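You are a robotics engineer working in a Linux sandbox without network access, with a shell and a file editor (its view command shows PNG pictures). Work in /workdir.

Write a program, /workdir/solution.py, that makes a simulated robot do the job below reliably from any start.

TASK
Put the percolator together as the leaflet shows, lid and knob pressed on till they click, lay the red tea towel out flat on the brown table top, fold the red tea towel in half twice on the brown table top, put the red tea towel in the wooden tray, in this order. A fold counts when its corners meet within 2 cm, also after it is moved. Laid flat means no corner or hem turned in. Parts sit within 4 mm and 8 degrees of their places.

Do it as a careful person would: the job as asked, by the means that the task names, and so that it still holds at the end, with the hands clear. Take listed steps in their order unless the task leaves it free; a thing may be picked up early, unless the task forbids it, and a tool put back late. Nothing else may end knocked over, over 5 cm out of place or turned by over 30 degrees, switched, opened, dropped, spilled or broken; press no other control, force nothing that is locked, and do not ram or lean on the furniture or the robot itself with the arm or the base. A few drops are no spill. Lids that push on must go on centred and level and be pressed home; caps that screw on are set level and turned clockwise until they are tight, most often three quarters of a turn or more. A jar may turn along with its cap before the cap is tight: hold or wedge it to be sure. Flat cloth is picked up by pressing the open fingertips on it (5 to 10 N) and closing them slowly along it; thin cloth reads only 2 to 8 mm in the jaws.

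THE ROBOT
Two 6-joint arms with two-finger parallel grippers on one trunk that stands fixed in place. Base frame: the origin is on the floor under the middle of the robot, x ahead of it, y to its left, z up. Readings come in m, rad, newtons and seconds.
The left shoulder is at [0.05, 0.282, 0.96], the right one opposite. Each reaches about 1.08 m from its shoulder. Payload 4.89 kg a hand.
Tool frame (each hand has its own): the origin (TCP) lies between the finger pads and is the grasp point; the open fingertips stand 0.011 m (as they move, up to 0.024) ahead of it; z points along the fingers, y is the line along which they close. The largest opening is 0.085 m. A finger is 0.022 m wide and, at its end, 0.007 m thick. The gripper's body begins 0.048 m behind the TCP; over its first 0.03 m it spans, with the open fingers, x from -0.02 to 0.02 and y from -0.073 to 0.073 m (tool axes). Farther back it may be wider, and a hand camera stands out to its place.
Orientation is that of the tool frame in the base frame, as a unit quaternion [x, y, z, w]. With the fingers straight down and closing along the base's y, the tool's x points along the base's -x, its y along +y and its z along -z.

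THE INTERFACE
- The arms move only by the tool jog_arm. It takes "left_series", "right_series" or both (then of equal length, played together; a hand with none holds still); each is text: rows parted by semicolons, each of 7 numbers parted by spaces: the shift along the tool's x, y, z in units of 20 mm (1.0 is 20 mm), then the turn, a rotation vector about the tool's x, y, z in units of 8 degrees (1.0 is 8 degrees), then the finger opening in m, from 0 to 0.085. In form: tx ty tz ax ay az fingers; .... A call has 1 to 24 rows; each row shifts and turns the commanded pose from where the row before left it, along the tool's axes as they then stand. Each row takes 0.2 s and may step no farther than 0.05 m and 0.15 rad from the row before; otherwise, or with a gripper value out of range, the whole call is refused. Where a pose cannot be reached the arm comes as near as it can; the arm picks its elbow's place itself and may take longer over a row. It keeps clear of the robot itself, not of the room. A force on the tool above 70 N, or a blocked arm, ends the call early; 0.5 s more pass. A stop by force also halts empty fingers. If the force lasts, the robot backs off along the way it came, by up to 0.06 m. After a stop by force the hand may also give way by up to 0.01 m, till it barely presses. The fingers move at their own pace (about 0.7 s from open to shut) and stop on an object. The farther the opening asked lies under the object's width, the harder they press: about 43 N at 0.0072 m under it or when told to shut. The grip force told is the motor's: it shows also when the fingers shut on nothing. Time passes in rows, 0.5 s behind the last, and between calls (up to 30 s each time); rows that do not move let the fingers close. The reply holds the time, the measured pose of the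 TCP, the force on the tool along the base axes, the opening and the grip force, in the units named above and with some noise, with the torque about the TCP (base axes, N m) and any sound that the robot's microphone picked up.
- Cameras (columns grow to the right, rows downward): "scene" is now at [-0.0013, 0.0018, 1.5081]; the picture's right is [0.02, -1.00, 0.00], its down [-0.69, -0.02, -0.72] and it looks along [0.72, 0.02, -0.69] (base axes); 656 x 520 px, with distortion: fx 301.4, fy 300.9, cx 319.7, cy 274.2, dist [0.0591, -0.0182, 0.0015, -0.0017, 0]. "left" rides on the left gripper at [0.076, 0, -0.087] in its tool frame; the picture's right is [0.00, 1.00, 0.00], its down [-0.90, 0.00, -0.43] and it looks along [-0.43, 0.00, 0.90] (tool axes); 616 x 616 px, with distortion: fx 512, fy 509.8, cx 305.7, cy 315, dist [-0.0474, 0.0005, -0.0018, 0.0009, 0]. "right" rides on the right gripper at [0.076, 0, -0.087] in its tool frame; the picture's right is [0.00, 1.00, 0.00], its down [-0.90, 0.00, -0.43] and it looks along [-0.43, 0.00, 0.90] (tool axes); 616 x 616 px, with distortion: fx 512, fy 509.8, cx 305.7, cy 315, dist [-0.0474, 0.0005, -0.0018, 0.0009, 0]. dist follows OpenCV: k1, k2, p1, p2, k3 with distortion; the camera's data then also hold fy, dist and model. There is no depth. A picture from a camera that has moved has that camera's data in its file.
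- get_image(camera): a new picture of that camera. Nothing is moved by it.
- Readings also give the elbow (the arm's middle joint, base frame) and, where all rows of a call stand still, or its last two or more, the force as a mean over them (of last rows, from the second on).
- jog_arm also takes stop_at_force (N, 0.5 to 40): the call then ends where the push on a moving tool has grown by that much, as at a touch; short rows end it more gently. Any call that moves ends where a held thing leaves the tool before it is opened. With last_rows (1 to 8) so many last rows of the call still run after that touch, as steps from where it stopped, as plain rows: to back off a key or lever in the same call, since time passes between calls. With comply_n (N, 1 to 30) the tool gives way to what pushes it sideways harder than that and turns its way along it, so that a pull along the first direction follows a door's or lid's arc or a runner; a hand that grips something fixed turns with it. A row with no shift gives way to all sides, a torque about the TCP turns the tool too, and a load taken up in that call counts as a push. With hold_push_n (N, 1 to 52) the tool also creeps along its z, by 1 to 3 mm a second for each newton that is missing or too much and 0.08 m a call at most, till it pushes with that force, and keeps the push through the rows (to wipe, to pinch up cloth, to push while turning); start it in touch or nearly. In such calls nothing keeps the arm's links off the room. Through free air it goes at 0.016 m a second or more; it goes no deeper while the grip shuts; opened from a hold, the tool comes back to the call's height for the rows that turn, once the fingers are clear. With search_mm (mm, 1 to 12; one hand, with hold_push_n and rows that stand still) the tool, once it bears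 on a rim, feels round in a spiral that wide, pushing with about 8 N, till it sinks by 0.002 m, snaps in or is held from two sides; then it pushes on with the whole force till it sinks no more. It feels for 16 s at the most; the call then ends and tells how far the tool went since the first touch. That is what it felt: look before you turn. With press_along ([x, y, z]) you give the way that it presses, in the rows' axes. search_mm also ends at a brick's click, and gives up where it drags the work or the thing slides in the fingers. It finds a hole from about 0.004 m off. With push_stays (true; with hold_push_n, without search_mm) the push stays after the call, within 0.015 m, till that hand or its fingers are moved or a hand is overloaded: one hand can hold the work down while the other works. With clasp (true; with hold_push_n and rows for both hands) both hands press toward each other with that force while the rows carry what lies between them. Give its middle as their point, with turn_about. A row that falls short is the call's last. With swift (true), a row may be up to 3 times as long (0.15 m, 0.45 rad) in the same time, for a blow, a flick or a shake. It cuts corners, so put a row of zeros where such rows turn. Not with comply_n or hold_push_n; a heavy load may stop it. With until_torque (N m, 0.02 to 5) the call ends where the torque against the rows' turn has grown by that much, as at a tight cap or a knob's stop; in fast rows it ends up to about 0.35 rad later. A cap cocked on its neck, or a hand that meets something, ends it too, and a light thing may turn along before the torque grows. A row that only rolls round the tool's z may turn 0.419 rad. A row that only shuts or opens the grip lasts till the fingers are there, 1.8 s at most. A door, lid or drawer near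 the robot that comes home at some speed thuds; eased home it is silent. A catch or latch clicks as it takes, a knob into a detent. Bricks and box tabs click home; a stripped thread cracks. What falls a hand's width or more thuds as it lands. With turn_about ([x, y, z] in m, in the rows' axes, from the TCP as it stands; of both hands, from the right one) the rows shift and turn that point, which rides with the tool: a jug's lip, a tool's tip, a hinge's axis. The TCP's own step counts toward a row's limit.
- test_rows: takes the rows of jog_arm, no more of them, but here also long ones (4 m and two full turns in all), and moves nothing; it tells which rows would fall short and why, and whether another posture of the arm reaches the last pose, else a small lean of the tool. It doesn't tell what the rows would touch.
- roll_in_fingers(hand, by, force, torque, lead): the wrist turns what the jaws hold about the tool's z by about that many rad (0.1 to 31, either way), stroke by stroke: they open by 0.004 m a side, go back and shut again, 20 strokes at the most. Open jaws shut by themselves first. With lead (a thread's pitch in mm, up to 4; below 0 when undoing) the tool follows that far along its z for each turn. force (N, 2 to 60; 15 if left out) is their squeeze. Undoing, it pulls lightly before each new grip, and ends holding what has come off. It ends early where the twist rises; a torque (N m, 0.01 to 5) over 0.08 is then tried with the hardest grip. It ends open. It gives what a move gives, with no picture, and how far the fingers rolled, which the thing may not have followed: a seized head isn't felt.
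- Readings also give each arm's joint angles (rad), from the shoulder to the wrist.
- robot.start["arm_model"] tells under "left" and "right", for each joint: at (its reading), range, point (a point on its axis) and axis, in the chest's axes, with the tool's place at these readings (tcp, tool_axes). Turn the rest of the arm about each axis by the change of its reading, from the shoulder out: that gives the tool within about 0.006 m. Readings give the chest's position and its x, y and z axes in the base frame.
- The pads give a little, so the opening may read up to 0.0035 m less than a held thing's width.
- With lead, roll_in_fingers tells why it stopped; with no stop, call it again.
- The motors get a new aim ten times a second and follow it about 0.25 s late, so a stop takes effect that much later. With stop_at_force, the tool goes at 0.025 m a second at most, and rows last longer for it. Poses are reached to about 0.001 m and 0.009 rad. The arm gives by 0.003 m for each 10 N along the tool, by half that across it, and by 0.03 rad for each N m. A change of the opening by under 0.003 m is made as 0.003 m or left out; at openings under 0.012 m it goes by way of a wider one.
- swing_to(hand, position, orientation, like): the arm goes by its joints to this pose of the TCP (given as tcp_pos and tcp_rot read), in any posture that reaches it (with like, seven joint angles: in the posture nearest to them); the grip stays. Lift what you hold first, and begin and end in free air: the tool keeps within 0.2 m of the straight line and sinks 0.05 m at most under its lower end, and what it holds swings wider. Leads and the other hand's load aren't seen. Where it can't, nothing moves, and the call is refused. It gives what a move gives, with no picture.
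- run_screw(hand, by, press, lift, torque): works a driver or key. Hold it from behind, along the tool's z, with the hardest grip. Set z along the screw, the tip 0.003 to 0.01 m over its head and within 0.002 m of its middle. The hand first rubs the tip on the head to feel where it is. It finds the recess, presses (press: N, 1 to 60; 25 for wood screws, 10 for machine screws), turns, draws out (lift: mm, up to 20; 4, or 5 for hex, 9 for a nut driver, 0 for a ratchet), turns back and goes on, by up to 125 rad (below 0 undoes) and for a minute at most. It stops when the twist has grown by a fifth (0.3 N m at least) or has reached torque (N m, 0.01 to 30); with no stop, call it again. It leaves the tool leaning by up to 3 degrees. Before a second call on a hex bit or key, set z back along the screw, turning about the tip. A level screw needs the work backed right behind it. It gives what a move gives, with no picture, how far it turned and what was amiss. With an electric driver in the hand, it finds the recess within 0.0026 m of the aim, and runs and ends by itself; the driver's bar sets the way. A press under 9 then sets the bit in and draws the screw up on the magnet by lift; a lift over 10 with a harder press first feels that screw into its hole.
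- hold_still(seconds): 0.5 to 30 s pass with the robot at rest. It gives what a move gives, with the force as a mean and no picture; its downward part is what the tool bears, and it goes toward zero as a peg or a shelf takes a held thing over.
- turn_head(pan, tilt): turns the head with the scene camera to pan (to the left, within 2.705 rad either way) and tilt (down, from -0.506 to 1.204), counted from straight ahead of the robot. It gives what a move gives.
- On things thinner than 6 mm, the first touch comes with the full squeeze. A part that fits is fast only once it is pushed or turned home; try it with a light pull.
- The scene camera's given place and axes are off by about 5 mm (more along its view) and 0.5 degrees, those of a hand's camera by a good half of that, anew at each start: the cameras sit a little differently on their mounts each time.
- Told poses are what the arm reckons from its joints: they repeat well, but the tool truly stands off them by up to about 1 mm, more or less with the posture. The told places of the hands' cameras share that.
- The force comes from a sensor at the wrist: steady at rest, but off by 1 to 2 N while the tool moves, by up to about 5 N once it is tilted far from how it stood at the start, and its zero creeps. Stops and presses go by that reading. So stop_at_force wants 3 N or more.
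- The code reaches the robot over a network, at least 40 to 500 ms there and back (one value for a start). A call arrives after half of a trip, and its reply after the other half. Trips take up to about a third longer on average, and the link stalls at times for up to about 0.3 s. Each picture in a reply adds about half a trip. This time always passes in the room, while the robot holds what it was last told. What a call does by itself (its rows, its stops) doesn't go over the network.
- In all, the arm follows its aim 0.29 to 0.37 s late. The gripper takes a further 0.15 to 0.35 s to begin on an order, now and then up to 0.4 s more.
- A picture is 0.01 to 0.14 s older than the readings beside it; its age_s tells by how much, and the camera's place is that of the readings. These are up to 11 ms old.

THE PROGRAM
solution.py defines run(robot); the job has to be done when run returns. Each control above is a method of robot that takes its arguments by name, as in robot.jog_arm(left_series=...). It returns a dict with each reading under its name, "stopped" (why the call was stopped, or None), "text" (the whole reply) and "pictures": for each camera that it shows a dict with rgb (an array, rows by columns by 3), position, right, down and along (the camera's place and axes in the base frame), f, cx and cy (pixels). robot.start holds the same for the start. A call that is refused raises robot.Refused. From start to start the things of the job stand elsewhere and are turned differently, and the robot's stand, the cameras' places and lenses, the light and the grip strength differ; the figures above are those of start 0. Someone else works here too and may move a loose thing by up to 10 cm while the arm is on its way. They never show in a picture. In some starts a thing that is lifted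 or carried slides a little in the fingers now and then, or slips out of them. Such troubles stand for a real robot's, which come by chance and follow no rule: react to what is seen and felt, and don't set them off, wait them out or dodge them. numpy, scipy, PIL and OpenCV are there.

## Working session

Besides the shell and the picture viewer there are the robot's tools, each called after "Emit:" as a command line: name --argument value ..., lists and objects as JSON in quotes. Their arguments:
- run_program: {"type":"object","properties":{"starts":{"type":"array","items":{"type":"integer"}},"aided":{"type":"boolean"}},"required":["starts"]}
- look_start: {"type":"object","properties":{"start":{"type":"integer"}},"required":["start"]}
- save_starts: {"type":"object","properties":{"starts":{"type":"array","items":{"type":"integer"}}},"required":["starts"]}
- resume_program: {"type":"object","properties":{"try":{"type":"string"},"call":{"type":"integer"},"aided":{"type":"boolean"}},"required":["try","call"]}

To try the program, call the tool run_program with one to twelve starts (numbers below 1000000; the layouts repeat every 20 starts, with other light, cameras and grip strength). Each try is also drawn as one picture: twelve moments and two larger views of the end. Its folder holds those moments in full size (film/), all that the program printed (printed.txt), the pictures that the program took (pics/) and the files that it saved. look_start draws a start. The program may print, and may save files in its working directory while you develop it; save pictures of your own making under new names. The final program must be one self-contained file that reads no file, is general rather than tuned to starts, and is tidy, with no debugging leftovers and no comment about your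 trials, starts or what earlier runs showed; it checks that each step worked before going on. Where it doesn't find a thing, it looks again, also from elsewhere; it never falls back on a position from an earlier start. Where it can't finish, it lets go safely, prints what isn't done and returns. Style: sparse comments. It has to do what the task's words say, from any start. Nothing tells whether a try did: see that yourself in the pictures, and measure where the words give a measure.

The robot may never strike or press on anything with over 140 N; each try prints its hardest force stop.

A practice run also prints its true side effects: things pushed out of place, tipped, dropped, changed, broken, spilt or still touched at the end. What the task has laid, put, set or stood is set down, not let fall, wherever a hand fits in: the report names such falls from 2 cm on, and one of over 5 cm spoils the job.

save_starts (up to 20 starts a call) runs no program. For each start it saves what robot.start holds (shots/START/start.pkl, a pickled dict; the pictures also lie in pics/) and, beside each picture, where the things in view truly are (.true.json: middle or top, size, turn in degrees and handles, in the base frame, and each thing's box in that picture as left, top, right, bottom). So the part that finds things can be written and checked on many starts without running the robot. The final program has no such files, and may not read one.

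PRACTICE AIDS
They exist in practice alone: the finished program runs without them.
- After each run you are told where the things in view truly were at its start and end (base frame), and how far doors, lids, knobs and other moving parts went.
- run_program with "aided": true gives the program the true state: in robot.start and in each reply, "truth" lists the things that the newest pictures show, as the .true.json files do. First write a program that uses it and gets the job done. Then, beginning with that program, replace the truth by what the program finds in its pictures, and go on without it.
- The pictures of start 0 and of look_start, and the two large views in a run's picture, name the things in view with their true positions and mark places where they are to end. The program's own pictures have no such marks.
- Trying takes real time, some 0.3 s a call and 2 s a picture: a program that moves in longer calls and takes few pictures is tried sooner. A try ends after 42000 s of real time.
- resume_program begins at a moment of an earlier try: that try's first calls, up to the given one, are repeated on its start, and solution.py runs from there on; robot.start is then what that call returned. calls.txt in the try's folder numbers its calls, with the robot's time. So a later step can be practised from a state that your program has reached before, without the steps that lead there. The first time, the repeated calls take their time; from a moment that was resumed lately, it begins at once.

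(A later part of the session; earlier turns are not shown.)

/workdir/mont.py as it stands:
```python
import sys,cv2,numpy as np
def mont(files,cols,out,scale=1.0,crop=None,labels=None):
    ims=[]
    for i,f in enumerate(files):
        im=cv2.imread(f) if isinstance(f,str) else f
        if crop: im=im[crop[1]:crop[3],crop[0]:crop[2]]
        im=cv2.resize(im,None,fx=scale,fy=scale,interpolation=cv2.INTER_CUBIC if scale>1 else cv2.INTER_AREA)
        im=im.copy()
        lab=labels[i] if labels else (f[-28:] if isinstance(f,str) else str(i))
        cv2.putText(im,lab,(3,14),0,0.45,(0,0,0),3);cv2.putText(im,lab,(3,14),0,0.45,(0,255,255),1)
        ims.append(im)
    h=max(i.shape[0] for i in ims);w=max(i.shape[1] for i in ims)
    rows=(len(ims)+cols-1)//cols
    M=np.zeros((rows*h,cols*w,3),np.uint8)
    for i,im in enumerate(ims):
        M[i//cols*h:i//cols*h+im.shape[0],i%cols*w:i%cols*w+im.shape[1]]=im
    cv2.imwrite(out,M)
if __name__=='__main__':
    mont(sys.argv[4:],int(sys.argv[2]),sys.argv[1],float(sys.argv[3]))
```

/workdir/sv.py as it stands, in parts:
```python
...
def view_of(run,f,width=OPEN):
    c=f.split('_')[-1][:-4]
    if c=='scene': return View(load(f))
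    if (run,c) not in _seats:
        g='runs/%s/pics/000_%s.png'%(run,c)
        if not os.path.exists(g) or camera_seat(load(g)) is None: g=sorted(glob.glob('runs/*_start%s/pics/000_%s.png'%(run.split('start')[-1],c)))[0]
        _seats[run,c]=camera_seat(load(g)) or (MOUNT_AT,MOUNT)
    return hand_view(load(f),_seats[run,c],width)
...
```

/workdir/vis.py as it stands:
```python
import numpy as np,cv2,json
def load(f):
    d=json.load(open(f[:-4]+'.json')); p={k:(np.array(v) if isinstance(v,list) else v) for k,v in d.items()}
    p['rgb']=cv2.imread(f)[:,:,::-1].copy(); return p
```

```bash
cd /workdir; cat src/a_geo.py src/d_rig.py src/f_cloth.py
```

```text
"""Puts the percolator together, then spreads the tea towel, folds it twice and lays it in the tray."""
from collections import namedtuple
from contextlib import suppress

import cv2
import numpy as np
from scipy import ndimage as ndi
from scipy.spatial.transform import Rotation as Rot

TABLE, FRONT = 0.74, 0.6
X, Y, UP = np.eye(3)
DOWN = np.diag([-1.0, 1.0, -1.0])
OPEN = 0.085


class Trouble(Exception):
    pass


def norm(v):
    return np.linalg.norm(v, axis=-1)


def unit(v):
    v = np.asarray(v, float)
    return v / (norm(v)[..., None] + 1e-12)


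def cross(a, b):
    return a[..., 0] * b[..., 1] - a[..., 1] * b[..., 0]


def left_of(v):
    return np.stack([-v[..., 1], v[..., 0]], -1)


def heading(v):
    return np.degrees(np.arctan2(v[1], v[0]))


def toward(degrees):
    a = np.radians(degrees)
    return np.stack([np.cos(a), np.sin(a)], -1)


def at(xy, height=0.0):
    return np.array([xy[0], xy[1], TABLE + height])


def turn(axis, degrees):
    return Rot.from_rotvec(np.radians(degrees) * unit(axis)).as_matrix()


def tool(yaw=0.0, lean=0.0, roll=0.0):
    """Fingers down, tipped by lean toward the heading yaw, and rolled about their own line."""
    return turn(UP, yaw) @ turn(Y, -lean) @ turn(UP, roll) @ DOWN


def tip_ahead(width):
    return np.sqrt(0.0575 ** 2 - (width / 2 - 0.0055) ** 2) - 0.033


def tip_drop(R, width):
    """How far the lowest point of the rounded fingertips lies under the TCP."""
    return -R[2, 2] * (tip_ahead(width) - 0.004) + 0.004 + 0.007 * abs(R[2, 0]) + (width / 2 + 0.006) * abs(R[2, 1])


class Chain:
    """An arm's kinematics."""

    def __init__(self, model, chest):
        self.used = [i for i, a in enumerate(model["axis"]) if np.any(a)]
        self.zero, self.range, point, axis = (np.array(model[k], float)[self.used] for k in ("at", "range", "point", "axis"))
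        self.point, self.axis = point + chest, unit(axis)
        self.tcp = np.array(model["tcp"]) + chest
        self.axes = Rot.from_matrix(np.array(model["tool_axes"]).T).as_matrix()

    def forward(self, q):
        R, t, points, axes = np.eye(3), np.zeros(3), [], []
        for T, p, a in zip(Rot.from_rotvec(self.axis * (q - self.zero)[:, None]).as_matrix(), self.point, self.axis):
            points.append(R @ p + t)
            axes.append(R @ a)
            t, R = t + R @ (p - T @ p), R @ T
        return R @ self.tcp + t, R @ self.axes, np.array(points), np.array(axes)

    def solve(self, pos, R, q):
        """Joint angles near q for the pose, or None where it is out of reach or close to a singular posture."""
        for _ in range(25):
            p0, R0, points, axes = self.forward(q)
            miss = np.r_[pos - p0, 0.3 * Rot.from_matrix(R @ R0.T).as_rotvec()]
            J = np.vstack([np.cross(axes, p0 - points).T, 0.3 * axes.T])
            if norm(miss) < 5e-4:
                return q if abs(q[2]) > 0.3 and abs(np.sin(q[4])) > 0.3 else None
            step = np.linalg.solve(J.T @ J + 1e-4 * np.eye(len(q)), J.T @ miss)
            q = np.clip(q + step * min(1, 0.4 / np.abs(step).max()), self.range[:, 0] + 0.06, self.range[:, 1] - 0.06)
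        return None


# Moving the robot

def axes_of(angles):
    return Rot.from_rotvec(angles[:3], degrees=True).as_matrix() @ tool(angles[3])


class Rig:
    def __init__(self, robot):
        self.robot, self.reply, self.snaps = robot, robot.start, 0
        self.left, self.right = Hand(self, "left"), Hand(self, "right")

    def play(self, paths, **options):
        """Sends rows of (place, axes, opening) for one hand or both; True if nothing stopped them."""
        last = {hand: (hand.pos, hand.R) for hand in paths}
        count = len(next(iter(paths.values())))
        size = int(np.ceil(count / np.ceil(count / 24)))
        for first in range(0, count, size):
            series = {}
            for hand, path in paths.items():
                rows = []
                for pos, R, hand.asked in path[first:first + size]:
                    pos0, R0 = last[hand]
                    spin = Rot.from_matrix(R0.T @ R).as_rotvec(degrees=True)
                    rows.append(" ".join("%.5f" % v for v in (*(R0.T @ (pos - pos0) / 0.02), *(spin / 8), hand.asked)))
                    last[hand] = pos, R
                series[hand.name + "_series"] = "; ".join(rows)
            self.reply = self.robot.jog_arm(**series, **options)
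            self.snaps += "snap" in self.reply["text"]
            if self.reply["stopped"] or "out of reach" in self.reply["text"]:
                return False
        return True

    def glide(self, routes, speed=0.22, ease=0.4, **options):
        """Leads the hands together through their waypoints (place, axes, opening); what is None or left out stays."""
        knots = {}
        for hand, route in routes.items():
            knots[hand] = [(hand.pos, hand.R, hand.asked)]
            for stop in route:
                knots[hand].append(tuple(old if new is None else new for old, new in zip(knots[hand][-1], (*stop, None, None))))
        poses = {hand: np.array([np.r_[pos, hand.angles(pos, R)] for pos, R, _ in k]) for hand, k in knots.items()}
        steps = np.diff(list(poses.values()), axis=1)
        legs = np.maximum(norm(steps[..., :3]) / speed, (norm(steps[..., 3:6]) + np.abs(steps[..., 6])) / 40).max(0) + 1e-3
        count = int(np.ceil((legs.sum() + ease) / 0.2))
        pace = np.minimum(1, np.minimum(np.arange(count) + 0.5, count - 0.5 - np.arange(count)) * 0.2 / max(ease, 1e-3))
        pace = pace if pace.sum() * 0.2 >= legs.sum() else np.ones(count)
        along = np.interp(np.cumsum(pace) / pace.sum() * legs.sum(), np.r_[0, np.cumsum(legs)], np.arange(len(legs) + 1))
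        paths = {hand: [] for hand in routes}
        for hand, k in poses.items():
            for s in along:
                i = min(int(s), len(legs) - 1)
                x = k[i] + (k[i + 1] - k[i]) * (s - i)
                paths[hand].append((x[:3], axes_of(x[3:]), knots[hand][i + 1][2]))
        return self.play(paths, **options)

    def wait(self, seconds=0.5):
        self.reply = self.robot.hold_still(seconds=seconds)

    def scene(self):
        return View(self.robot.get_image(camera="scene")["pictures"]["scene"])


class Hand:
    def __init__(self, rig, name):
        self.rig, self.name, self.asked = rig, name, OPEN
        self.side = 1 if name == "left" else -1
        self.chain = Chain(rig.reply["arm_model"][name], np.array(rig.reply["chest position"]))
        self.seat = camera_seat(rig.reply["pictures"][name])

    def reading(self, key):
        return np.array(self.rig.reply[self.name + "_" + key], float)

    pos = property(lambda self: self.reading("tcp_pos"))
    R = property(lambda self: Rot.from_quat(self.reading("tcp_rot")).as_matrix())
    width = property(lambda self: float(self.reading("width")))
    force = property(lambda self: self.reading("contact_force"))

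    def look(self):
        picture = self.rig.robot.get_image(camera=self.name)["pictures"][self.name]
        if self.seat is None and self.width > OPEN - 0.001:
            self.seat = camera_seat(picture)
        return hand_view(picture, self.seat or (MOUNT_AT, MOUNT), self.width)

    def bearing(self, xy):
        return heading(np.asarray(xy[:2]) - self.chain.point[0, :2])

    def angles(self, pos, R):
        """The axes as a tilt (rotation vector) after a yaw, in degrees; the yaw is counted the way the wrist gets there."""
        tilt = Rot.align_vectors([R[:, 2]], [-UP])[0]
        middle = self.bearing(pos) + 10 * self.side
        return np.r_[tilt.as_rotvec(degrees=True), middle + (heading(tilt.inv().apply(-R[:, 0])) - middle + 180) % 360 - 180]

    def reaches(self, *poses):
        q = self.reading("joint angles")[self.chain.used]
        for pos, R in poses:
            roll = self.side * (self.angles(pos, R)[3] - self.bearing(pos)) - 10
            q = self.chain.solve(pos, R, np.r_[q[:5], np.radians(roll)])
            if q is None or abs(roll) > 168:
                return False
        return True

    def leaning(self, pos, R):
        """The pose, with the fingers tipped away from the shoulder as far as the reach asks."""
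        axis = np.r_[-left_of(toward(self.bearing(pos))), 0]
        tipped = [turn(axis, lean) @ R for lean in range(0, 50, 8)]
        return pos, next((T for T in tipped if self.reaches((pos, T))), tipped[-1])

    def move(self, *route, **options):
        return self.rig.glide({self: route}, **options)

    def shift(self, by, **options):
        return self.move((self.pos + by,), **options)

    def settle(self, pos, R):
        self.move((pos, R), speed=0.12)
        if norm(self.pos - pos) > 0.0012:
            self.move((pos, R), speed=0.12, ease=0.2)

    def feel(self, pos, speed=0.025, force=4):
        """Goes straight toward pos; True if it got there without a touch."""
        return self.move((pos,), speed=speed, ease=0, stop_at_force=force)

    def bear(self, force):
        """Rises or sinks a little, till the wrist reads this upward force; True if it does."""
        for _ in range(3):
            extra = self.force[2] - force
            if abs(extra) < 1.2:
                break
            self.shift(UP * 0.00055 * extra, speed=0.03, ease=0.2)
        return abs(self.force[2] - force) < 1.5

    def grip(self, width):
        self.rig.play({self: [(self.pos, self.R, width)]})
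        return self.width


# Seeing the towel and the tray

PLAN_AT, PLAN_SIZE = np.array([FRONT + 0.008, -0.55]), (600, 1350)
TRAY = 0.286, 0.216
Tip = namedtuple("Tip", "at edges angle score")
Sight = namedtuple("Sight", "mask seen whole centre tips views")
Oblong = namedtuple("Oblong", "centre along length width")


def on_plan(pixels):
    return np.asarray(pixels, float)[..., ::-1] * 0.001 + PLAN_AT


def on_plan_box(lo, hi):
    return tuple(slice(*np.clip((np.array([a, b]) - origin) * 1000, 0, None).astype(int)) for a, b, origin in zip(lo, hi, PLAN_AT))


def plan_of(view, height=0.0):
    """The picture as seen from straight above, a pixel to the millimetre, and where it shows anything."""
    rows, columns = np.mgrid[0:PLAN_SIZE[0]:5, 0:PLAN_SIZE[1]:5] + 2
    uv = view.project(np.dstack([on_plan(np.dstack([columns, rows])), np.full(rows.shape, TABLE + height)]))
    uv = cv2.resize(uv.astype(np.float32), PLAN_SIZE[::-1])
    return cv2.remap(view.rgb, uv, None, cv2.INTER_LINEAR), cv2.remap(view.mask, uv, None, cv2.INTER_NEAREST) > 0


def disk(radius):
    return cv2.getStructuringElement(cv2.MORPH_ELLIPSE, (2 * radius + 1, 2 * radius + 1))


def opened(mask, radius):
    return cv2.morphologyEx(mask.astype(np.uint8), cv2.MORPH_OPEN, disk(radius))


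def contour(mask):
    return max(cv2.findContours(mask.astype(np.uint8), cv2.RETR_EXTERNAL, cv2.CHAIN_APPROX_NONE)[0], key=cv2.contourArea)


def filled(mask):
    return cv2.drawContours(np.zeros(mask.shape, np.uint8), [contour(mask)], 0, 1, -1) > 0


def against_wood(rgb, seen):
    """Redness, yellowness and lightness over those of the table top, and where that shows."""
    layers = np.array(chroma(rgb))
    wood = seen & (layers[1] - 0.3 * layers[0] > np.percentile((layers[1] - 0.3 * layers[0])[seen], 50))
    for _ in range(3):
        red, yellow, light = layers - np.median(layers[:, wood][:, ::7], 1)[:, None, None]
        wood = seen & (np.abs(yellow - 0.3 * red) < 0.12) & (np.abs(red) < 0.17)
    return red, yellow, light, wood


def cloth_mask(rgb, seen):
    """The towel's red checks, and the pale stripes and hems beside them."""
    red, yellow, light, wood = against_wood(rgb, seen)
    hue = yellow - 0.3 * red
    checks = opened(seen & (red > 0.2) & (hue < -0.15) & (light > -0.6), 2)
    if checks.sum() < 600:
        return np.zeros_like(seen), red
    near = cv2.distanceTransform(1 - checks, cv2.DIST_L2, 3) < 28
    weight = np.where(near, 0.05, 1).astype(np.float32) * wood

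    def spread(image):
        return cv2.resize(cv2.GaussianBlur(cv2.resize(image, None, fx=0.125, fy=0.125, interpolation=cv2.INTER_AREA), (0, 0), 4), PLAN_SIZE[::-1])

    cut = 0.55 * np.median(hue[checks > 0]) + 0.45 * spread(hue * weight) / (spread(weight) + 1e-6)
    mask = opened(seen & near & (hue < cut) & (red > -0.62) & ((light > -0.25) | (red > -0.1)), 1)
    count, labels = cv2.connectedComponents(cv2.morphologyEx(mask, cv2.MORPH_CLOSE, disk(2)))
    votes = np.bincount(labels[checks > 0], minlength=count)[1:]
    return (filled(labels == votes.argmax() + 1) if count > 1 else np.zeros_like(seen)), red


def outline(mask):
    """Points a millimetre apart round the mask, in pixels."""
    c = ndi.gaussian_filter1d(contour(mask)[:, 0].astype(float), 1.2, axis=0, mode="wrap")
    c = np.vstack([c, c[:1]])
    t = np.r_[0, np.cumsum(norm(np.diff(c, axis=0)))]
    return np.stack([np.interp(np.arange(0, t[-1]), t, c[:, i]) for i in (0, 1)], 1)


def find_tips(mask, seen, redness):
    """The outline's sharp points, scored by how much they look like a corner of the weave."""
    c = outline(mask)
    before, after = unit(c - np.roll(c, 12, 0)), unit(np.roll(c, -12, 0) - c)
    bend = np.degrees(np.arctan2(np.sign(cross(c, np.roll(c, -1, 0)).sum()) * cross(before, after), (before * after).sum(1)))
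    slope = cv2.Sobel(redness, cv2.CV_32F, 1, 0, ksize=5) + 1j * cv2.Sobel(redness, cv2.CV_32F, 0, 1, ksize=5)
    inner = np.argwhere(cv2.erode(mask.astype(np.uint8), disk(4)))
    room = cv2.distanceTransform(seen.astype(np.uint8), cv2.DIST_L2, 3)
    tips = []
    for i in np.flatnonzero((bend > 40) & (bend == ndi.maximum_filter1d(bend, 21, mode="wrap"))):
        sides = [c[(i + way * np.arange(5, 30)) % len(c)] for way in (1, -1)]
        middles = [side.mean(0) for side in sides]
        fits = [np.linalg.svd(side - middle, full_matrices=False) for side, middle in zip(sides, middles)]
        edges = [vt[0] * np.sign(vt[0] @ (middle - c[i])) for (_, _, vt), middle in zip(fits, middles)]
        angle = np.degrees(np.arccos(np.clip(edges[0] @ edges[1], -1, 1)))
        if not 15 < angle < 140 or room[int(c[i, 1]), int(c[i, 0])] < 8:
            continue
        point = middles[0] + edges[0] * cross(middles[1] - middles[0], edges[1]) / cross(*edges)
        blunt, wavy = norm(point - c[i]), max(s[1] for _, s, _ in fits) / 5
        g = slope[tuple(inner[norm(inner - c[i, ::-1]) < 48].T)]
        weave = (np.abs(g) ** 2 * np.exp(4j * np.angle(g))).sum() / ((np.abs(g) ** 2).sum() + 1e-9)
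        square = min((weave * np.exp(-4j * np.arctan2(e[1], e[0]))).real for e in edges)
        score = square - abs(angle - 90) / 40 - max(0, wavy - 0.3) / 2 - max(0, blunt - 2.5) / 8
        tips.append(Tip(on_plan(point if blunt < 6 else c[i]), [e[::-1] for e in edges], angle, score))
    return sorted(tips, key=lambda tip: -tip.score)


def see_towel(views, height=0.0):
    """What these views together show of the towel, or None."""
    mask, seen, redness = np.ones(PLAN_SIZE, bool), np.zeros(PLAN_SIZE, bool), np.zeros(PLAN_SIZE, np.float32)
    for view in views:
        rgb, shown = plan_of(view, height)
        cloth, red = cloth_mask(rgb, shown)
        mask &= cloth | ~shown
        seen |= shown
        redness[shown] = red[shown]
    mask = opened(mask & seen, 1)
    if mask.sum() < 1000:
        return None
    mask = filled(mask)
    whole = not (cv2.dilate(mask.astype(np.uint8), disk(3)) & ~seen).any()
    seen[0] = False
    return Sight(mask, seen, whole, on_plan(np.argwhere(mask).mean(0)[::-1]), find_tips(mask, seen, redness), views)


def oblong(mask):
    a, b, c, _ = on_plan(cv2.boxPoints(cv2.minAreaRect(contour(mask))))
    long, short = sorted((b - a, c - b), key=norm, reverse=True)
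    return Oblong((a + c) / 2, unit(long), norm(long), norm(short))


def corners_of(shape, margin=0.0):
    along, across = shape.along * (shape.length / 2 + margin), left_of(shape.along) * (shape.width / 2 + margin)
    return shape.centre + np.array([along + across, along - across, -along - across, across - along])


def has_moved(sight, view, spot):
    """Whether the towel's outline round this spot is no longer where it was seen."""
    rgb, shown = plan_of(view)
    near = on_plan_box(spot - 0.07, spot + 0.07)
    red, yellow, _ = chroma(rgb[near])
    was, both = sight.mask[near].astype(np.uint8), (shown & sight.seen)[near]
    hue = cv2.blur(yellow - 0.3 * red, (5, 5))
    inside, outside = hue[both & (cv2.erode(was, disk(12)) > 0)], hue[both & (cv2.dilate(was, disk(12)) == 0)]
    if min(len(inside), len(outside)) < 300:
        return False
    cut = (np.percentile(inside, 30) + np.percentile(outside, 70)) / 2
    wrong = max((inside > cut).mean(), (outside < cut).mean())
    log("moved?", round(wrong, 2), round(np.median(inside), 2), round(np.median(outside), 2), len(inside), len(outside))
    return wrong > 0.4


def midline(mask):
    """The near and the far end of the line that halves the towel, square to the two sides that it crosses."""
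    shape = oblong(mask)
    along = max((shape.along, -shape.along, left_of(shape.along), -left_of(shape.along)), key=lambda v: v[0])
    points = on_plan(np.argwhere(mask)[:, ::-1])
    centre = points.mean(0)
    u, v = (points - centre) @ along, (points - centre) @ left_of(along)
    inner, middle = np.abs(v) < v.max() - 0.02, u[np.abs(v) < 0.025]
    along = unit(along - np.polyfit(v[inner], u[inner], 1)[0] * left_of(along))
    return [centre + along * (middle.mean() + side * len(middle) * 1e-6 / 0.05 / 2) for side in (-1, 1)]


def span_at(mask, point, line, ahead):
    """The middle and the half of the towel's span across this line at the point, as measured a little ahead of it."""
    points = on_plan(np.argwhere(mask)[:, ::-1]) - point
    across = points[np.abs(points @ line - ahead) < 0.01] @ left_of(line)
    return point + left_of(line) * across.mean(), len(across) * 1e-6 / 0.02 / 2


def hem_heights(sight):
    """How high the cloth lies just inside its near and far hems, from the two views."""
    heights, costs = np.arange(-0.004, 0.022, 0.001), []
    depth = cv2.distanceTransform(sight.mask.astype(np.uint8), cv2.DIST_L2, 3)
    strips = [np.argwhere((np.abs(depth - inset) < 3) & (np.abs(np.arange(PLAN_SIZE[1]) * 0.001 + PLAN_AT[1] - sight.centre[1]) < 0.1))
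              for inset in (9, 80)]
    points = [on_plan(strip[:, ::-1]) for strip in strips]
    groups = [points[0][points[0][:, 0] < sight.centre[0]], points[0][points[0][:, 0] > sight.centre[0]], points[1]]
    reds = [chroma(view.rgb)[0] for view in sight.views]
    for group in groups:
        places = np.stack([np.c_[group, np.full(len(group), TABLE + h)] for h in heights])
        a, b = (sample(red, view.project(places)) for red, view in zip(reds, sight.views))
        costs.append((a - b).var(1))
    return heights[np.argmin(costs, 1)]


def lies_flat(sight):
    shape = oblong(sight.mask)
    fill = sight.mask.sum() * 1e-6 / shape.length / shape.width
    if not (sight.whole and shape.length > 0.335 and shape.width > 0.23 and fill > 0.88 and sight.tips):
        log("flat? no", shape, fill)
        return False
    tips = [min(sight.tips, key=lambda tip: norm(tip.at - corner)) for corner in corners_of(shape)]
    corners = np.array([tip.at for tip in tips])
    sides = norm(corners - np.roll(corners, 1, 0))
    log("flat?", shape, fill, sides, norm(corners - corners_of(shape)), [round(t.angle) for t in tips], hem_heights(sight))
    return (fill > 0.925 and norm(corners - corners_of(shape)).max() < 0.025 and np.abs(sides[:2] - sides[2:]).max() < 0.018
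            and max(abs(tip.angle - 90) for tip in tips) < 22)


def is_folded(sight, length, width):
    """Whether the outline is a clean oblong of the size that the fold should leave."""
    shape = oblong(sight.mask)
    extra = np.array([shape.length - length, shape.width - width])
    fill = sight.mask.sum() * 1e-6 / shape.length / shape.width
    log("folded?", extra * 1000, fill)
    return sight.whole and -0.022 < extra.min() and extra.max() < 0.018 and fill > 0.87


def see_tray(view):
    """The place where a tray's outline best covers the pale wood in the picture, or None."""
    rgb, seen = plan_of(view, 0.02)
    red, yellow, light, _ = against_wood(rgb, seen)
    pale = np.clip((light - 0.2) * 8, -1, 1) * seen
    pale = cv2.resize(np.where((yellow - 0.3 * red > -0.14) & (red < 0.05), pale, np.minimum(pale, 0)).astype(np.float32),
                      None, fx=1 / 3, fy=1 / 3, interpolation=cv2.INTER_AREA)
    offsets = (np.dstack(np.mgrid[-70:71, -70:71])) * 0.003
    best, tray = 0.3, None
    for along in toward(np.arange(-90, 90, 3)):
        outside = np.maximum(np.abs(offsets @ along) - TRAY[0] / 2, np.abs(offsets @ left_of(along)) - TRAY[1] / 2)
        rim = np.where(np.abs(outside) < 0.025, -np.sign(outside), 0.2 * (outside < 0)).astype(np.float32)
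        score = cv2.filter2D(pale, -1, rim / np.abs(rim).sum(), borderType=cv2.BORDER_CONSTANT)
        _, top, _, pixel = cv2.minMaxLoc(score)
        if top > best:
            best, tray = top, Oblong(on_plan(np.array(pixel) * 3 + 1), along, *TRAY)
    if tray is None:
        return None

    def moved(by):
        return Oblong(tray.centre + by[:2], toward(heading(tray.along) + np.degrees(by[2])), *TRAY)

    def rim_edges(by):
        corners = corners_of(moved(by))
        points = np.vstack([np.linspace(a, b, 24)[2:-2] for a, b in zip(corners, np.roll(corners, 1, 0))])
        tangents = np.repeat(unit(np.roll(corners, 1, 0) - corners), 20, 0)
        return np.c_[points, np.full(80, TABLE + 0.034)], np.c_[tangents, np.zeros(80)], np.ones(80)

    by, share = fit_edges(view, rim_edges, np.zeros(3), [0.02, 0.02, 0.05], (18, 10, 5, 3))
    log("tray", tray.centre, best, moved(by), share)
    return moved(by) if share > 0.4 else tray
```

View /workdir/runs/034_start55/film.png

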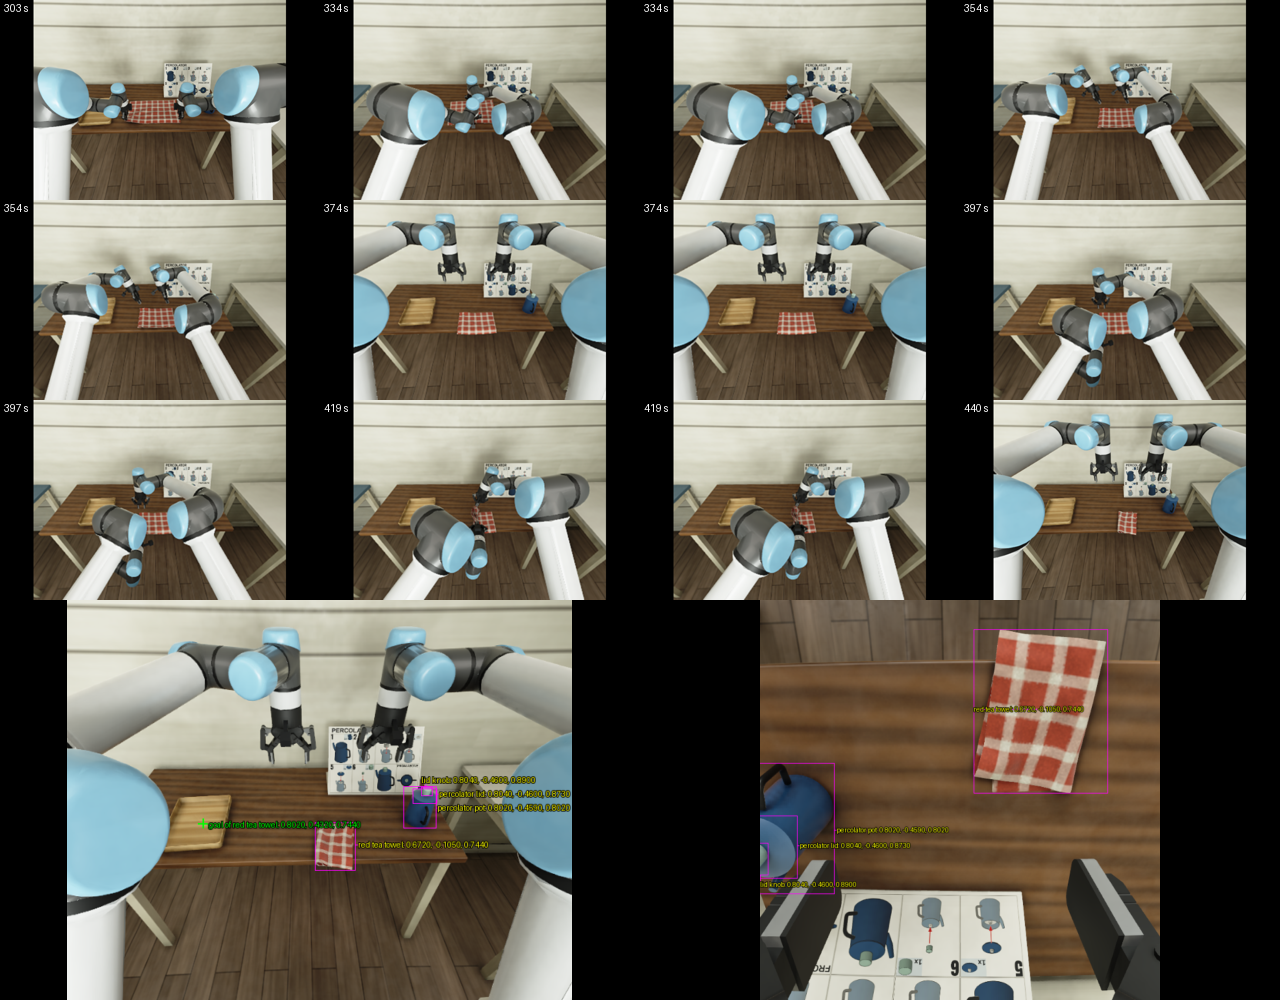

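```bash
cd /workdir; cut -c1-260 runs/034_start55/log.txt | tail -70; ls runs/034_start55/pics | tail -40; cat dev/dbg.py; cat tp.py
```

```text
376.7   pic 2 left
376.7   pic 3 right
376.7 sight True [ 0.6934 -0.0256] [([0.783, -0.161], 90, np.float64(0.81)), ([0.781, 0.113], 84, np.float64(0.53))] {'own_corners': [[0.577, -0.164, 0.736], [0.574, 0.108, 0.735], [0.582, 0.114, 0.724], [0.58, -0.158, 0.732]], 'lies_open': 0.5, 'top_z': 0.751
376.7 ends [ 0.596  -0.0257] 0.12194999999999999 [ 0.7663 -0.0262] 0.095275 -0.11528044337029388
388.2   pic 7 left
388.2 round [(array([0.593 , 0.0961, 0.7441]), 85.2, array([ 0., -3., -3.]))] {'own_corners': [[0.577, -0.164, 0.736], [0.574, 0.108, 0.735], [0.582, 0.114, 0.724], [0.58, -0.158, 0.732]], 'lies_open': 0.5, 'top_z': 0.751} MEET [  8  15 266 272 272 278]
392.4   pic 10 left
392.4 gripped [(array([0.5723, 0.0962, 0.7503]), 2.4, array([ 2., -2., -2.]))] {'own_corners': [[0.577, -0.164, 0.736], [0.571, 0.107, 0.751], [0.573, 0.113, 0.749], [0.58, -0.158, 0.732]], 'lies_open': 0.51, 'top_z': 0.751} MEET [  7   8 266 271 272 277]
397.3   pic 12 right
397.3 moved? 0.0 0.09 0.34 7321 5290
399.8   pic 14 right
399.8 over [(array([0.7656, 0.0875, 0.7698]), 36.4, array([0., 0., 0.]))] {'own_corners': [[0.577, -0.164, 0.736], [0.571, 0.107, 0.751], [0.573, 0.113, 0.749], [0.58, -0.158, 0.732]], 'lies_open': 0.51, 'top_z': 0.751} MEET [  7   8 266 271 272 277]
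405.3 level [np.float64(-0.5)] [np.float64(2.4)]
413.0   pic 19 right
413.0 shut [(array([0.7656, 0.0696, 0.7664]), 1.6, array([-1.,  3.,  8.]))] {'own_corners': [[0.581, -0.162, 0.741], [0.571, 0.107, 0.751], [0.574, 0.113, 0.749], [0.584, -0.156, 0.736]], 'lies_open': 0.48, 'top_z': 0.756} MEET [  7   8 264 269 269 275]
414.7   pic 21 right
414.7 lifted [(array([0.7657, 0.0685, 0.7715]), 1.6, array([-1.,  1.,  0.]))] {'own_corners': [[0.581, -0.162, 0.741], [0.571, 0.107, 0.751], [0.574, 0.113, 0.749], [0.584, -0.156, 0.736]], 'lies_open': 0.48, 'top_z': 0.764} MEET [  7   8 264 269 269 275]
418.6   pic 23 left
418.6   pic 24 right
418.6 turned [(array([ 0.5731, -0.0257,  0.8394]), 2.4, array([ 4., -1., -2.])), (array([ 0.7661, -0.0344,  0.8511]), 1.6, array([-3.,  0.,  1.]))] {'own_corners': [[0.581, -0.162, 0.741], [0.574, -0.026, 0.848], [0.579, -0.025, 0.857], [0.584, -0.156, 0.736]]
422.8   pic 26 left
422.8   pic 27 right
422.8 turned [(array([ 0.5724, -0.148 ,  0.7585]), 2.4, array([ 5., -2., -2.])), (array([ 0.7654, -0.1374,  0.7752]), 1.6, array([-5., -1.,  2.]))] {'own_corners': [[0.582, -0.162, 0.74], [0.571, -0.156, 0.758], [0.574, -0.168, 0.758], [0.584, -0.156, 0.736]],
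422.8   pic 28 right
422.8 down [(array([ 0.7654, -0.1374,  0.7752]), 1.6, array([-5., -1.,  2.]))] {'own_corners': [[0.582, -0.162, 0.74], [0.571, -0.156, 0.758], [0.574, -0.168, 0.758], [0.584, -0.156, 0.736]], 'lies_open': 0.24, 'top_z': 0.779} MEET [ 7 12 21 22 26 27]
425.5   pic 30 right
425.5 opened [(array([ 0.7669, -0.1455,  0.7678]), 24.8, array([-1.,  1.,  4.]))] {'own_corners': [[0.581, -0.161, 0.74], [0.569, -0.156, 0.758], [0.572, -0.168, 0.758], [0.583, -0.156, 0.736]], 'lies_open': 0.25, 'top_z': 0.793} MEET [ 7 12 21 22 26 27]
427.8   pic 32 left
427.8 down [(array([ 0.5712, -0.1481,  0.7582]), 2.4, array([ 2., -2., -3.]))] {'own_corners': [[0.58, -0.161, 0.74], [0.569, -0.156, 0.758], [0.572, -0.168, 0.758], [0.583, -0.156, 0.736]], 'lies_open': 0.25, 'top_z': 0.793} MEET [ 7 12 21 22 26 27]
430.3   pic 34 left
430.3 opened [(array([ 0.5712, -0.148 ,  0.7582]), 12.0, array([ 1., -2., -3.]))] {'own_corners': [[0.583, -0.161, 0.732], [0.565, -0.152, 0.755], [0.564, -0.161, 0.758], [0.585, -0.156, 0.731]], 'lies_open': 0.27, 'top_z': 0.763} MEET [ 5 10 31 31 32 35]
439.3   pic 38 left
439.3   pic 39 right
439.3 sight True [ 0.697 -0.109] [([0.792, -0.048], 87, np.float64(0.63)), ([0.762, -0.194], 91, np.float64(0.42)), ([0.787, -0.157], 117, np.float64(-2.4))] {'own_corners': [[0.581, -0.161, 0.735], [0.571, -0.156, 0.722], [0.564, -0.159, 0.73], [0.584, -0.156
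439.3 folded? [-23.0661  11.073 ] 0.8888596051578876
247_left.json
247_left.png
248_right.json
248_right.png
252_left.json
252_left.png
255_left.json
255_left.png
258_right.json
258_right.png
260_right.json
260_right.png
265_right.json
265_right.png
267_right.json
267_right.png
270_left.json
270_left.png
271_right.json
271_right.png
273_left.json
273_left.png
274_right.json
274_right.png
275_right.json
275_right.png
277_right.json
277_right.png
279_left.json
279_left.png
281_left.json
281_left.png
285_left.json
285_left.png
286_right.json
286_right.png


np.set_printoptions(precision=4, suppress=True, linewidth=200)
_log = open('log.txt', 'w')
_state = {}
def log(*a): print('%5.1f' % _state.get('time', 0), *a, file=_log, flush=True)
_N={'pot':'percolator pot','pump stem':'pump stem','basket':'grounds basket','spreader disc':'spreader disc','lid':'percolator lid','knob':'lid knob'}
def TRUTH(s):
    t=_state.get('truth',{}).get(_N.get(getattr(s,'name',None),s))
    return t and {k:t[k] for k in(('own_corners','lies_open','top_z') if 'own_corners' in t else ('centre','tilt','foot_top_z')) if k in t}
CAP=9e9
class Cap(Exception): pass
class Spy:
    def __init__(s, robot): s._r=robot; s.start=robot.start; s.Refused=robot.Refused; s.n=0
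    def __getattr__(s, k):
        f=getattr(s._r,k)
        def g(**kw):
            if _state.get('time',0)>CAP: raise Cap()
            r=f(**kw); s.n+=1
            if 'time' in r: _state['time']=r['time']
            for t in r.get('truth') or []: _state.setdefault('truth',{})[t['name']]=t
            if k=='get_image': log('  pic',s.n,kw['camera'])
            else:
                ex=[l[:160] for l in r['text'].split('\n') if l and not l.startswith(('left_','right_','time','chest','head','left joints','right joints'))]
                if ex: log('  !!',s.n,ex)
            return r
        return g
def SHOT(what, hands):
    for h in hands: h.look()
    log(what, [(h.pos, round(h.width * 1000, 1), h.force.round(0)) for h in hands], TRUTH("red tea towel"), MEET())
def SCENE(what, hands):
    hands=list(hands); hands[0].rig.scene()
    log(what, [(h.pos, round(h.width * 1000, 1)) for h in hands], TRUTH("red tea towel"), MEET())
def MEET():
    t=TRUTH("red tea towel")
    if not t: return ''
    k=np.array(t['own_corners']); d=norm(k[:,None]-k)[np.triu_indices(4,1)]
    return 'MEET %s'%np.sort(d*1000).round().astype(int) if d.min()<0.04 else ''
# tp.py run [first pic call no] [scale]: montage of the towel-stage pictures
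import sys,glob
from mont import mont
import cv2
run='runs/'+sys.argv[1]; lo=int(sys.argv[2]); hi=int(sys.argv[3]); sc=float(sys.argv[4]) if len(sys.argv)>4 else 0.33
fs=[f for f in sorted(glob.glob(run+'/pics/*.png')) if lo<=int(f.split('/')[-1][:3])<=hi]
mont([cv2.resize(cv2.imread(f),(616,616)) for f in fs],int(1450/(616*sc)),'v/a.png',sc,labels=[f.split('/')[-1][:-4] for f in fs])
```

```bash
cd /workdir; python3 tp.py 034_start55 247 290 0.39
```

```text
(no output)
```

View /workdir/v/a.png

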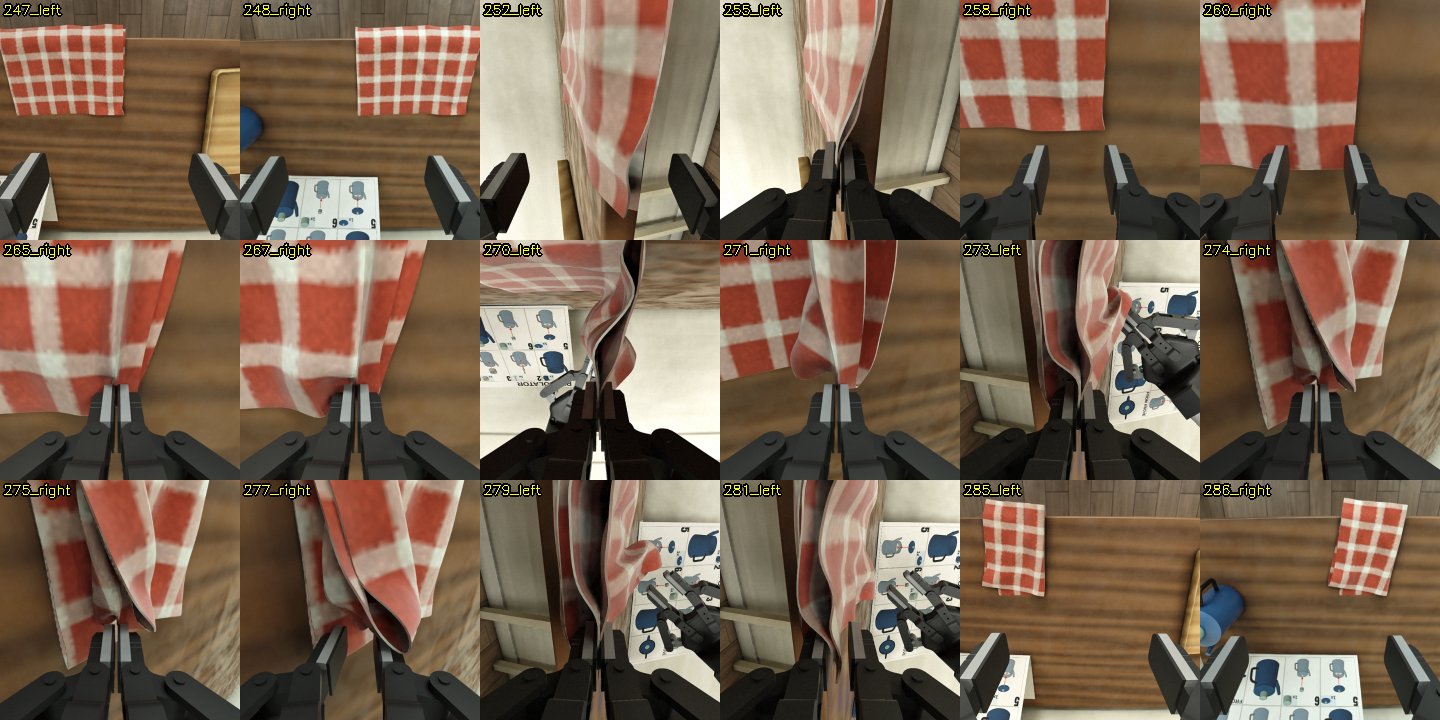

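```bash
cd /workdir; cat > t17.py <<'E'
exec(open('lib.py').read())
import sys
run='runs/'+sys.argv[1]
ims=[]
for n in sys.argv[2:]:
    f=glob.glob(run+'/pics/%s_*.png'%n)[0]
    from sv import view_of
    v=view_of(run,f) if False else None
E
cat lib.py; sed -n 1,60p sv.py; cat mont.py
```

```text
import glob,pickle,time,sys,os,json
for f in sorted(glob.glob('/workdir/src/[a-y]_*.py')): exec(compile(open(f).read(),f,'exec'))
def log(*a): pass
from vis import load; from mont import mont; from truthlib import truth
np.set_printoptions(precision=4, suppress=True, linewidth=170)
def dots(im,uv,s,col=(0,0,255),r=1):
    for p in uv.reshape(-1,2): cv2.circle(im,tuple(((p+.5)*s-.5).round().astype(int)),r,col,-1)
# sv.py RUN [t0 t1] [all]: plan views of every survey and the scene pictures, with true corners (numbers) and found tips
exec(open('lib.py').read())
import re
def events(run):
    run='runs/'+run
    fs=[f for f in sorted(glob.glob(run+'/pics/*.png'),key=lambda f:int(os.path.basename(f).split('_')[0])) if not os.path.basename(f).startswith('000')]
    out=[];recent=[]
    for l in open(run+'/log.txt'):
        if l[5:].startswith('   pic '): recent.append(fs.pop(0)); continue
        m=re.match(r'\s*([\d.]+) (\S+)',l)
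        if not m: continue
        k=re.search(r"'own_corners': (\[\[.*?\]\])",l)
        out.append(dict(t=float(m.group(1)),what=m.group(2),pics=recent,K=k and np.array(eval(k.group(1))),line=l)); recent=[]
    return out
_seats={}
def view_of(run,f,width=OPEN):
    c=f.split('_')[-1][:-4]
    if c=='scene': return View(load(f))
    if (run,c) not in _seats:
        g='runs/%s/pics/000_%s.png'%(run,c)
        if not os.path.exists(g) or camera_seat(load(g)) is None: g=sorted(glob.glob('runs/*_start%s/pics/000_%s.png'%(run.split('start')[-1],c)))[0]
        _seats[run,c]=camera_seat(load(g)) or (MOUNT_AT,MOUNT)
    return hand_view(load(f),_seats[run,c],width)
def plan_pic(views,K=None,sight=None):
    im=np.zeros(PLAN_SIZE+(3,),np.uint8)
    for v in views:
        rgb,sh=plan_of(v); im[sh]=rgb[sh]
    im=np.ascontiguousarray(im[::-1,::-1,::-1])
    px=lambda p:(int(PLAN_SIZE[1]-1-(p[1]-PLAN_AT[1])*1000),int(PLAN_SIZE[0]-1-(p[0]-PLAN_AT[0])*1000))
    if sight:
        cv2.drawContours(im,[contour(np.ascontiguousarray(sight.mask[::-1,::-1]))],0,(255,255,0),1)
        for t in sight.tips:
            if t.score>-0.7: cv2.circle(im,px(t.at),7,(0,255,0) if t.score>-0.1 else (0,160,255),2); cv2.putText(im,'%.1f'%t.score,tuple(np.add(px(t.at),(-15,25))),0,0.6,(0,255,0),2)
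    if K is not None:
        for i,k in enumerate(K): cv2.circle(im,px(k),3,(255,0,0),-1); cv2.putText(im,str(i),tuple(np.add(px(k),(6,-6))),0,0.8,(255,80,0),2)
    return im[120:,480:1100]
if __name__=='__main__':
    run=sys.argv[1]; t0,t1=(float(sys.argv[2]),float(sys.argv[3])) if len(sys.argv)>3 else (0,1e9); ims=[];labels=[]
    for e in events(run):
        if not t0<=e['t']<=t1 or not e['pics']: continue
        if e['what']=='sight':
            fs=e['pics'][-2:]; fs=fs if len({f.split('_')[-1] for f in fs})==len(fs) else fs[-1:]
            vs=[view_of(run,f) for f in fs if 'scene' not in f]; ims.append(plan_pic(vs,e['K'],see_towel(vs))); labels.append('%.0f sight'%e['t'])
        elif e['what'] in('hung','covered'):
            ims.append(cv2.resize(cv2.imread(e['pics'][-1])[40:340,130:518],(620,480))); labels.append('%.0f %s'%(e['t'],e['what']))
        elif len(sys.argv)>4:
            for f in e['pics']: ims.append(cv2.resize(cv2.imread(f),(620,620))[70:550]); labels.append('%.0f %s %s'%(e['t'],e['what'],f.split('_')[-1][0]))
    cols=5 if len(ims)>12 else 4 if len(ims)>6 else 3
    mont(ims,cols,'v/a.png',1600/cols/620,labels=labels)
import sys,cv2,numpy as np
def mont(files,cols,out,scale=1.0,crop=None,labels=None):
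    ims=[]
    for i,f in enumerate(files):
        im=cv2.imread(f) if isinstance(f,str) else f
        if crop: im=im[crop[1]:crop[3],crop[0]:crop[2]]
        im=cv2.resize(im,None,fx=scale,fy=scale,interpolation=cv2.INTER_CUBIC if scale>1 else cv2.INTER_AREA)
        im=im.copy()
        lab=labels[i] if labels else (f[-28:] if isinstance(f,str) else str(i))
        cv2.putText(im,lab,(3,14),0,0.45,(0,0,0),3);cv2.putText(im,lab,(3,14),0,0.45,(0,255,255),1)
        ims.append(im)
    h=max(i.shape[0] for i in ims);w=max(i.shape[1] for i in ims)
    rows=(len(ims)+cols-1)//cols
    M=np.zeros((rows*h,cols*w,3),np.uint8)
    for i,im in enumerate(ims):
        M[i//cols*h:i//cols*h+im.shape[0],i%cols*w:i%cols*w+im.shape[1]]=im
    cv2.imwrite(out,M)
if __name__=='__main__':
    mont(sys.argv[4:],int(sys.argv[2]),sys.argv[1],float(sys.argv[3]))
```

```bash
cd /workdir; rm t17.py; cat > big.py <<'E'
# big.py RUN n n n ... : pictures at a larger size
import sys,glob
from mont import mont
import cv2
fs=[glob.glob('runs/%s/pics/%03d_*.png'%(sys.argv[1],int(n)))[0] for n in sys.argv[2:]]
cols=2 if len(fs) in(2,4) else 3
mont([cv2.resize(cv2.imread(f),(616,616)) for f in fs],cols,'v/a.png',min(1.25,1500/cols/616),labels=[f.split('/')[-1][:-4] for f in fs])
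E
python3 big.py 034_start55 248 286 271 274 277 281
```

```text
(no output)
```

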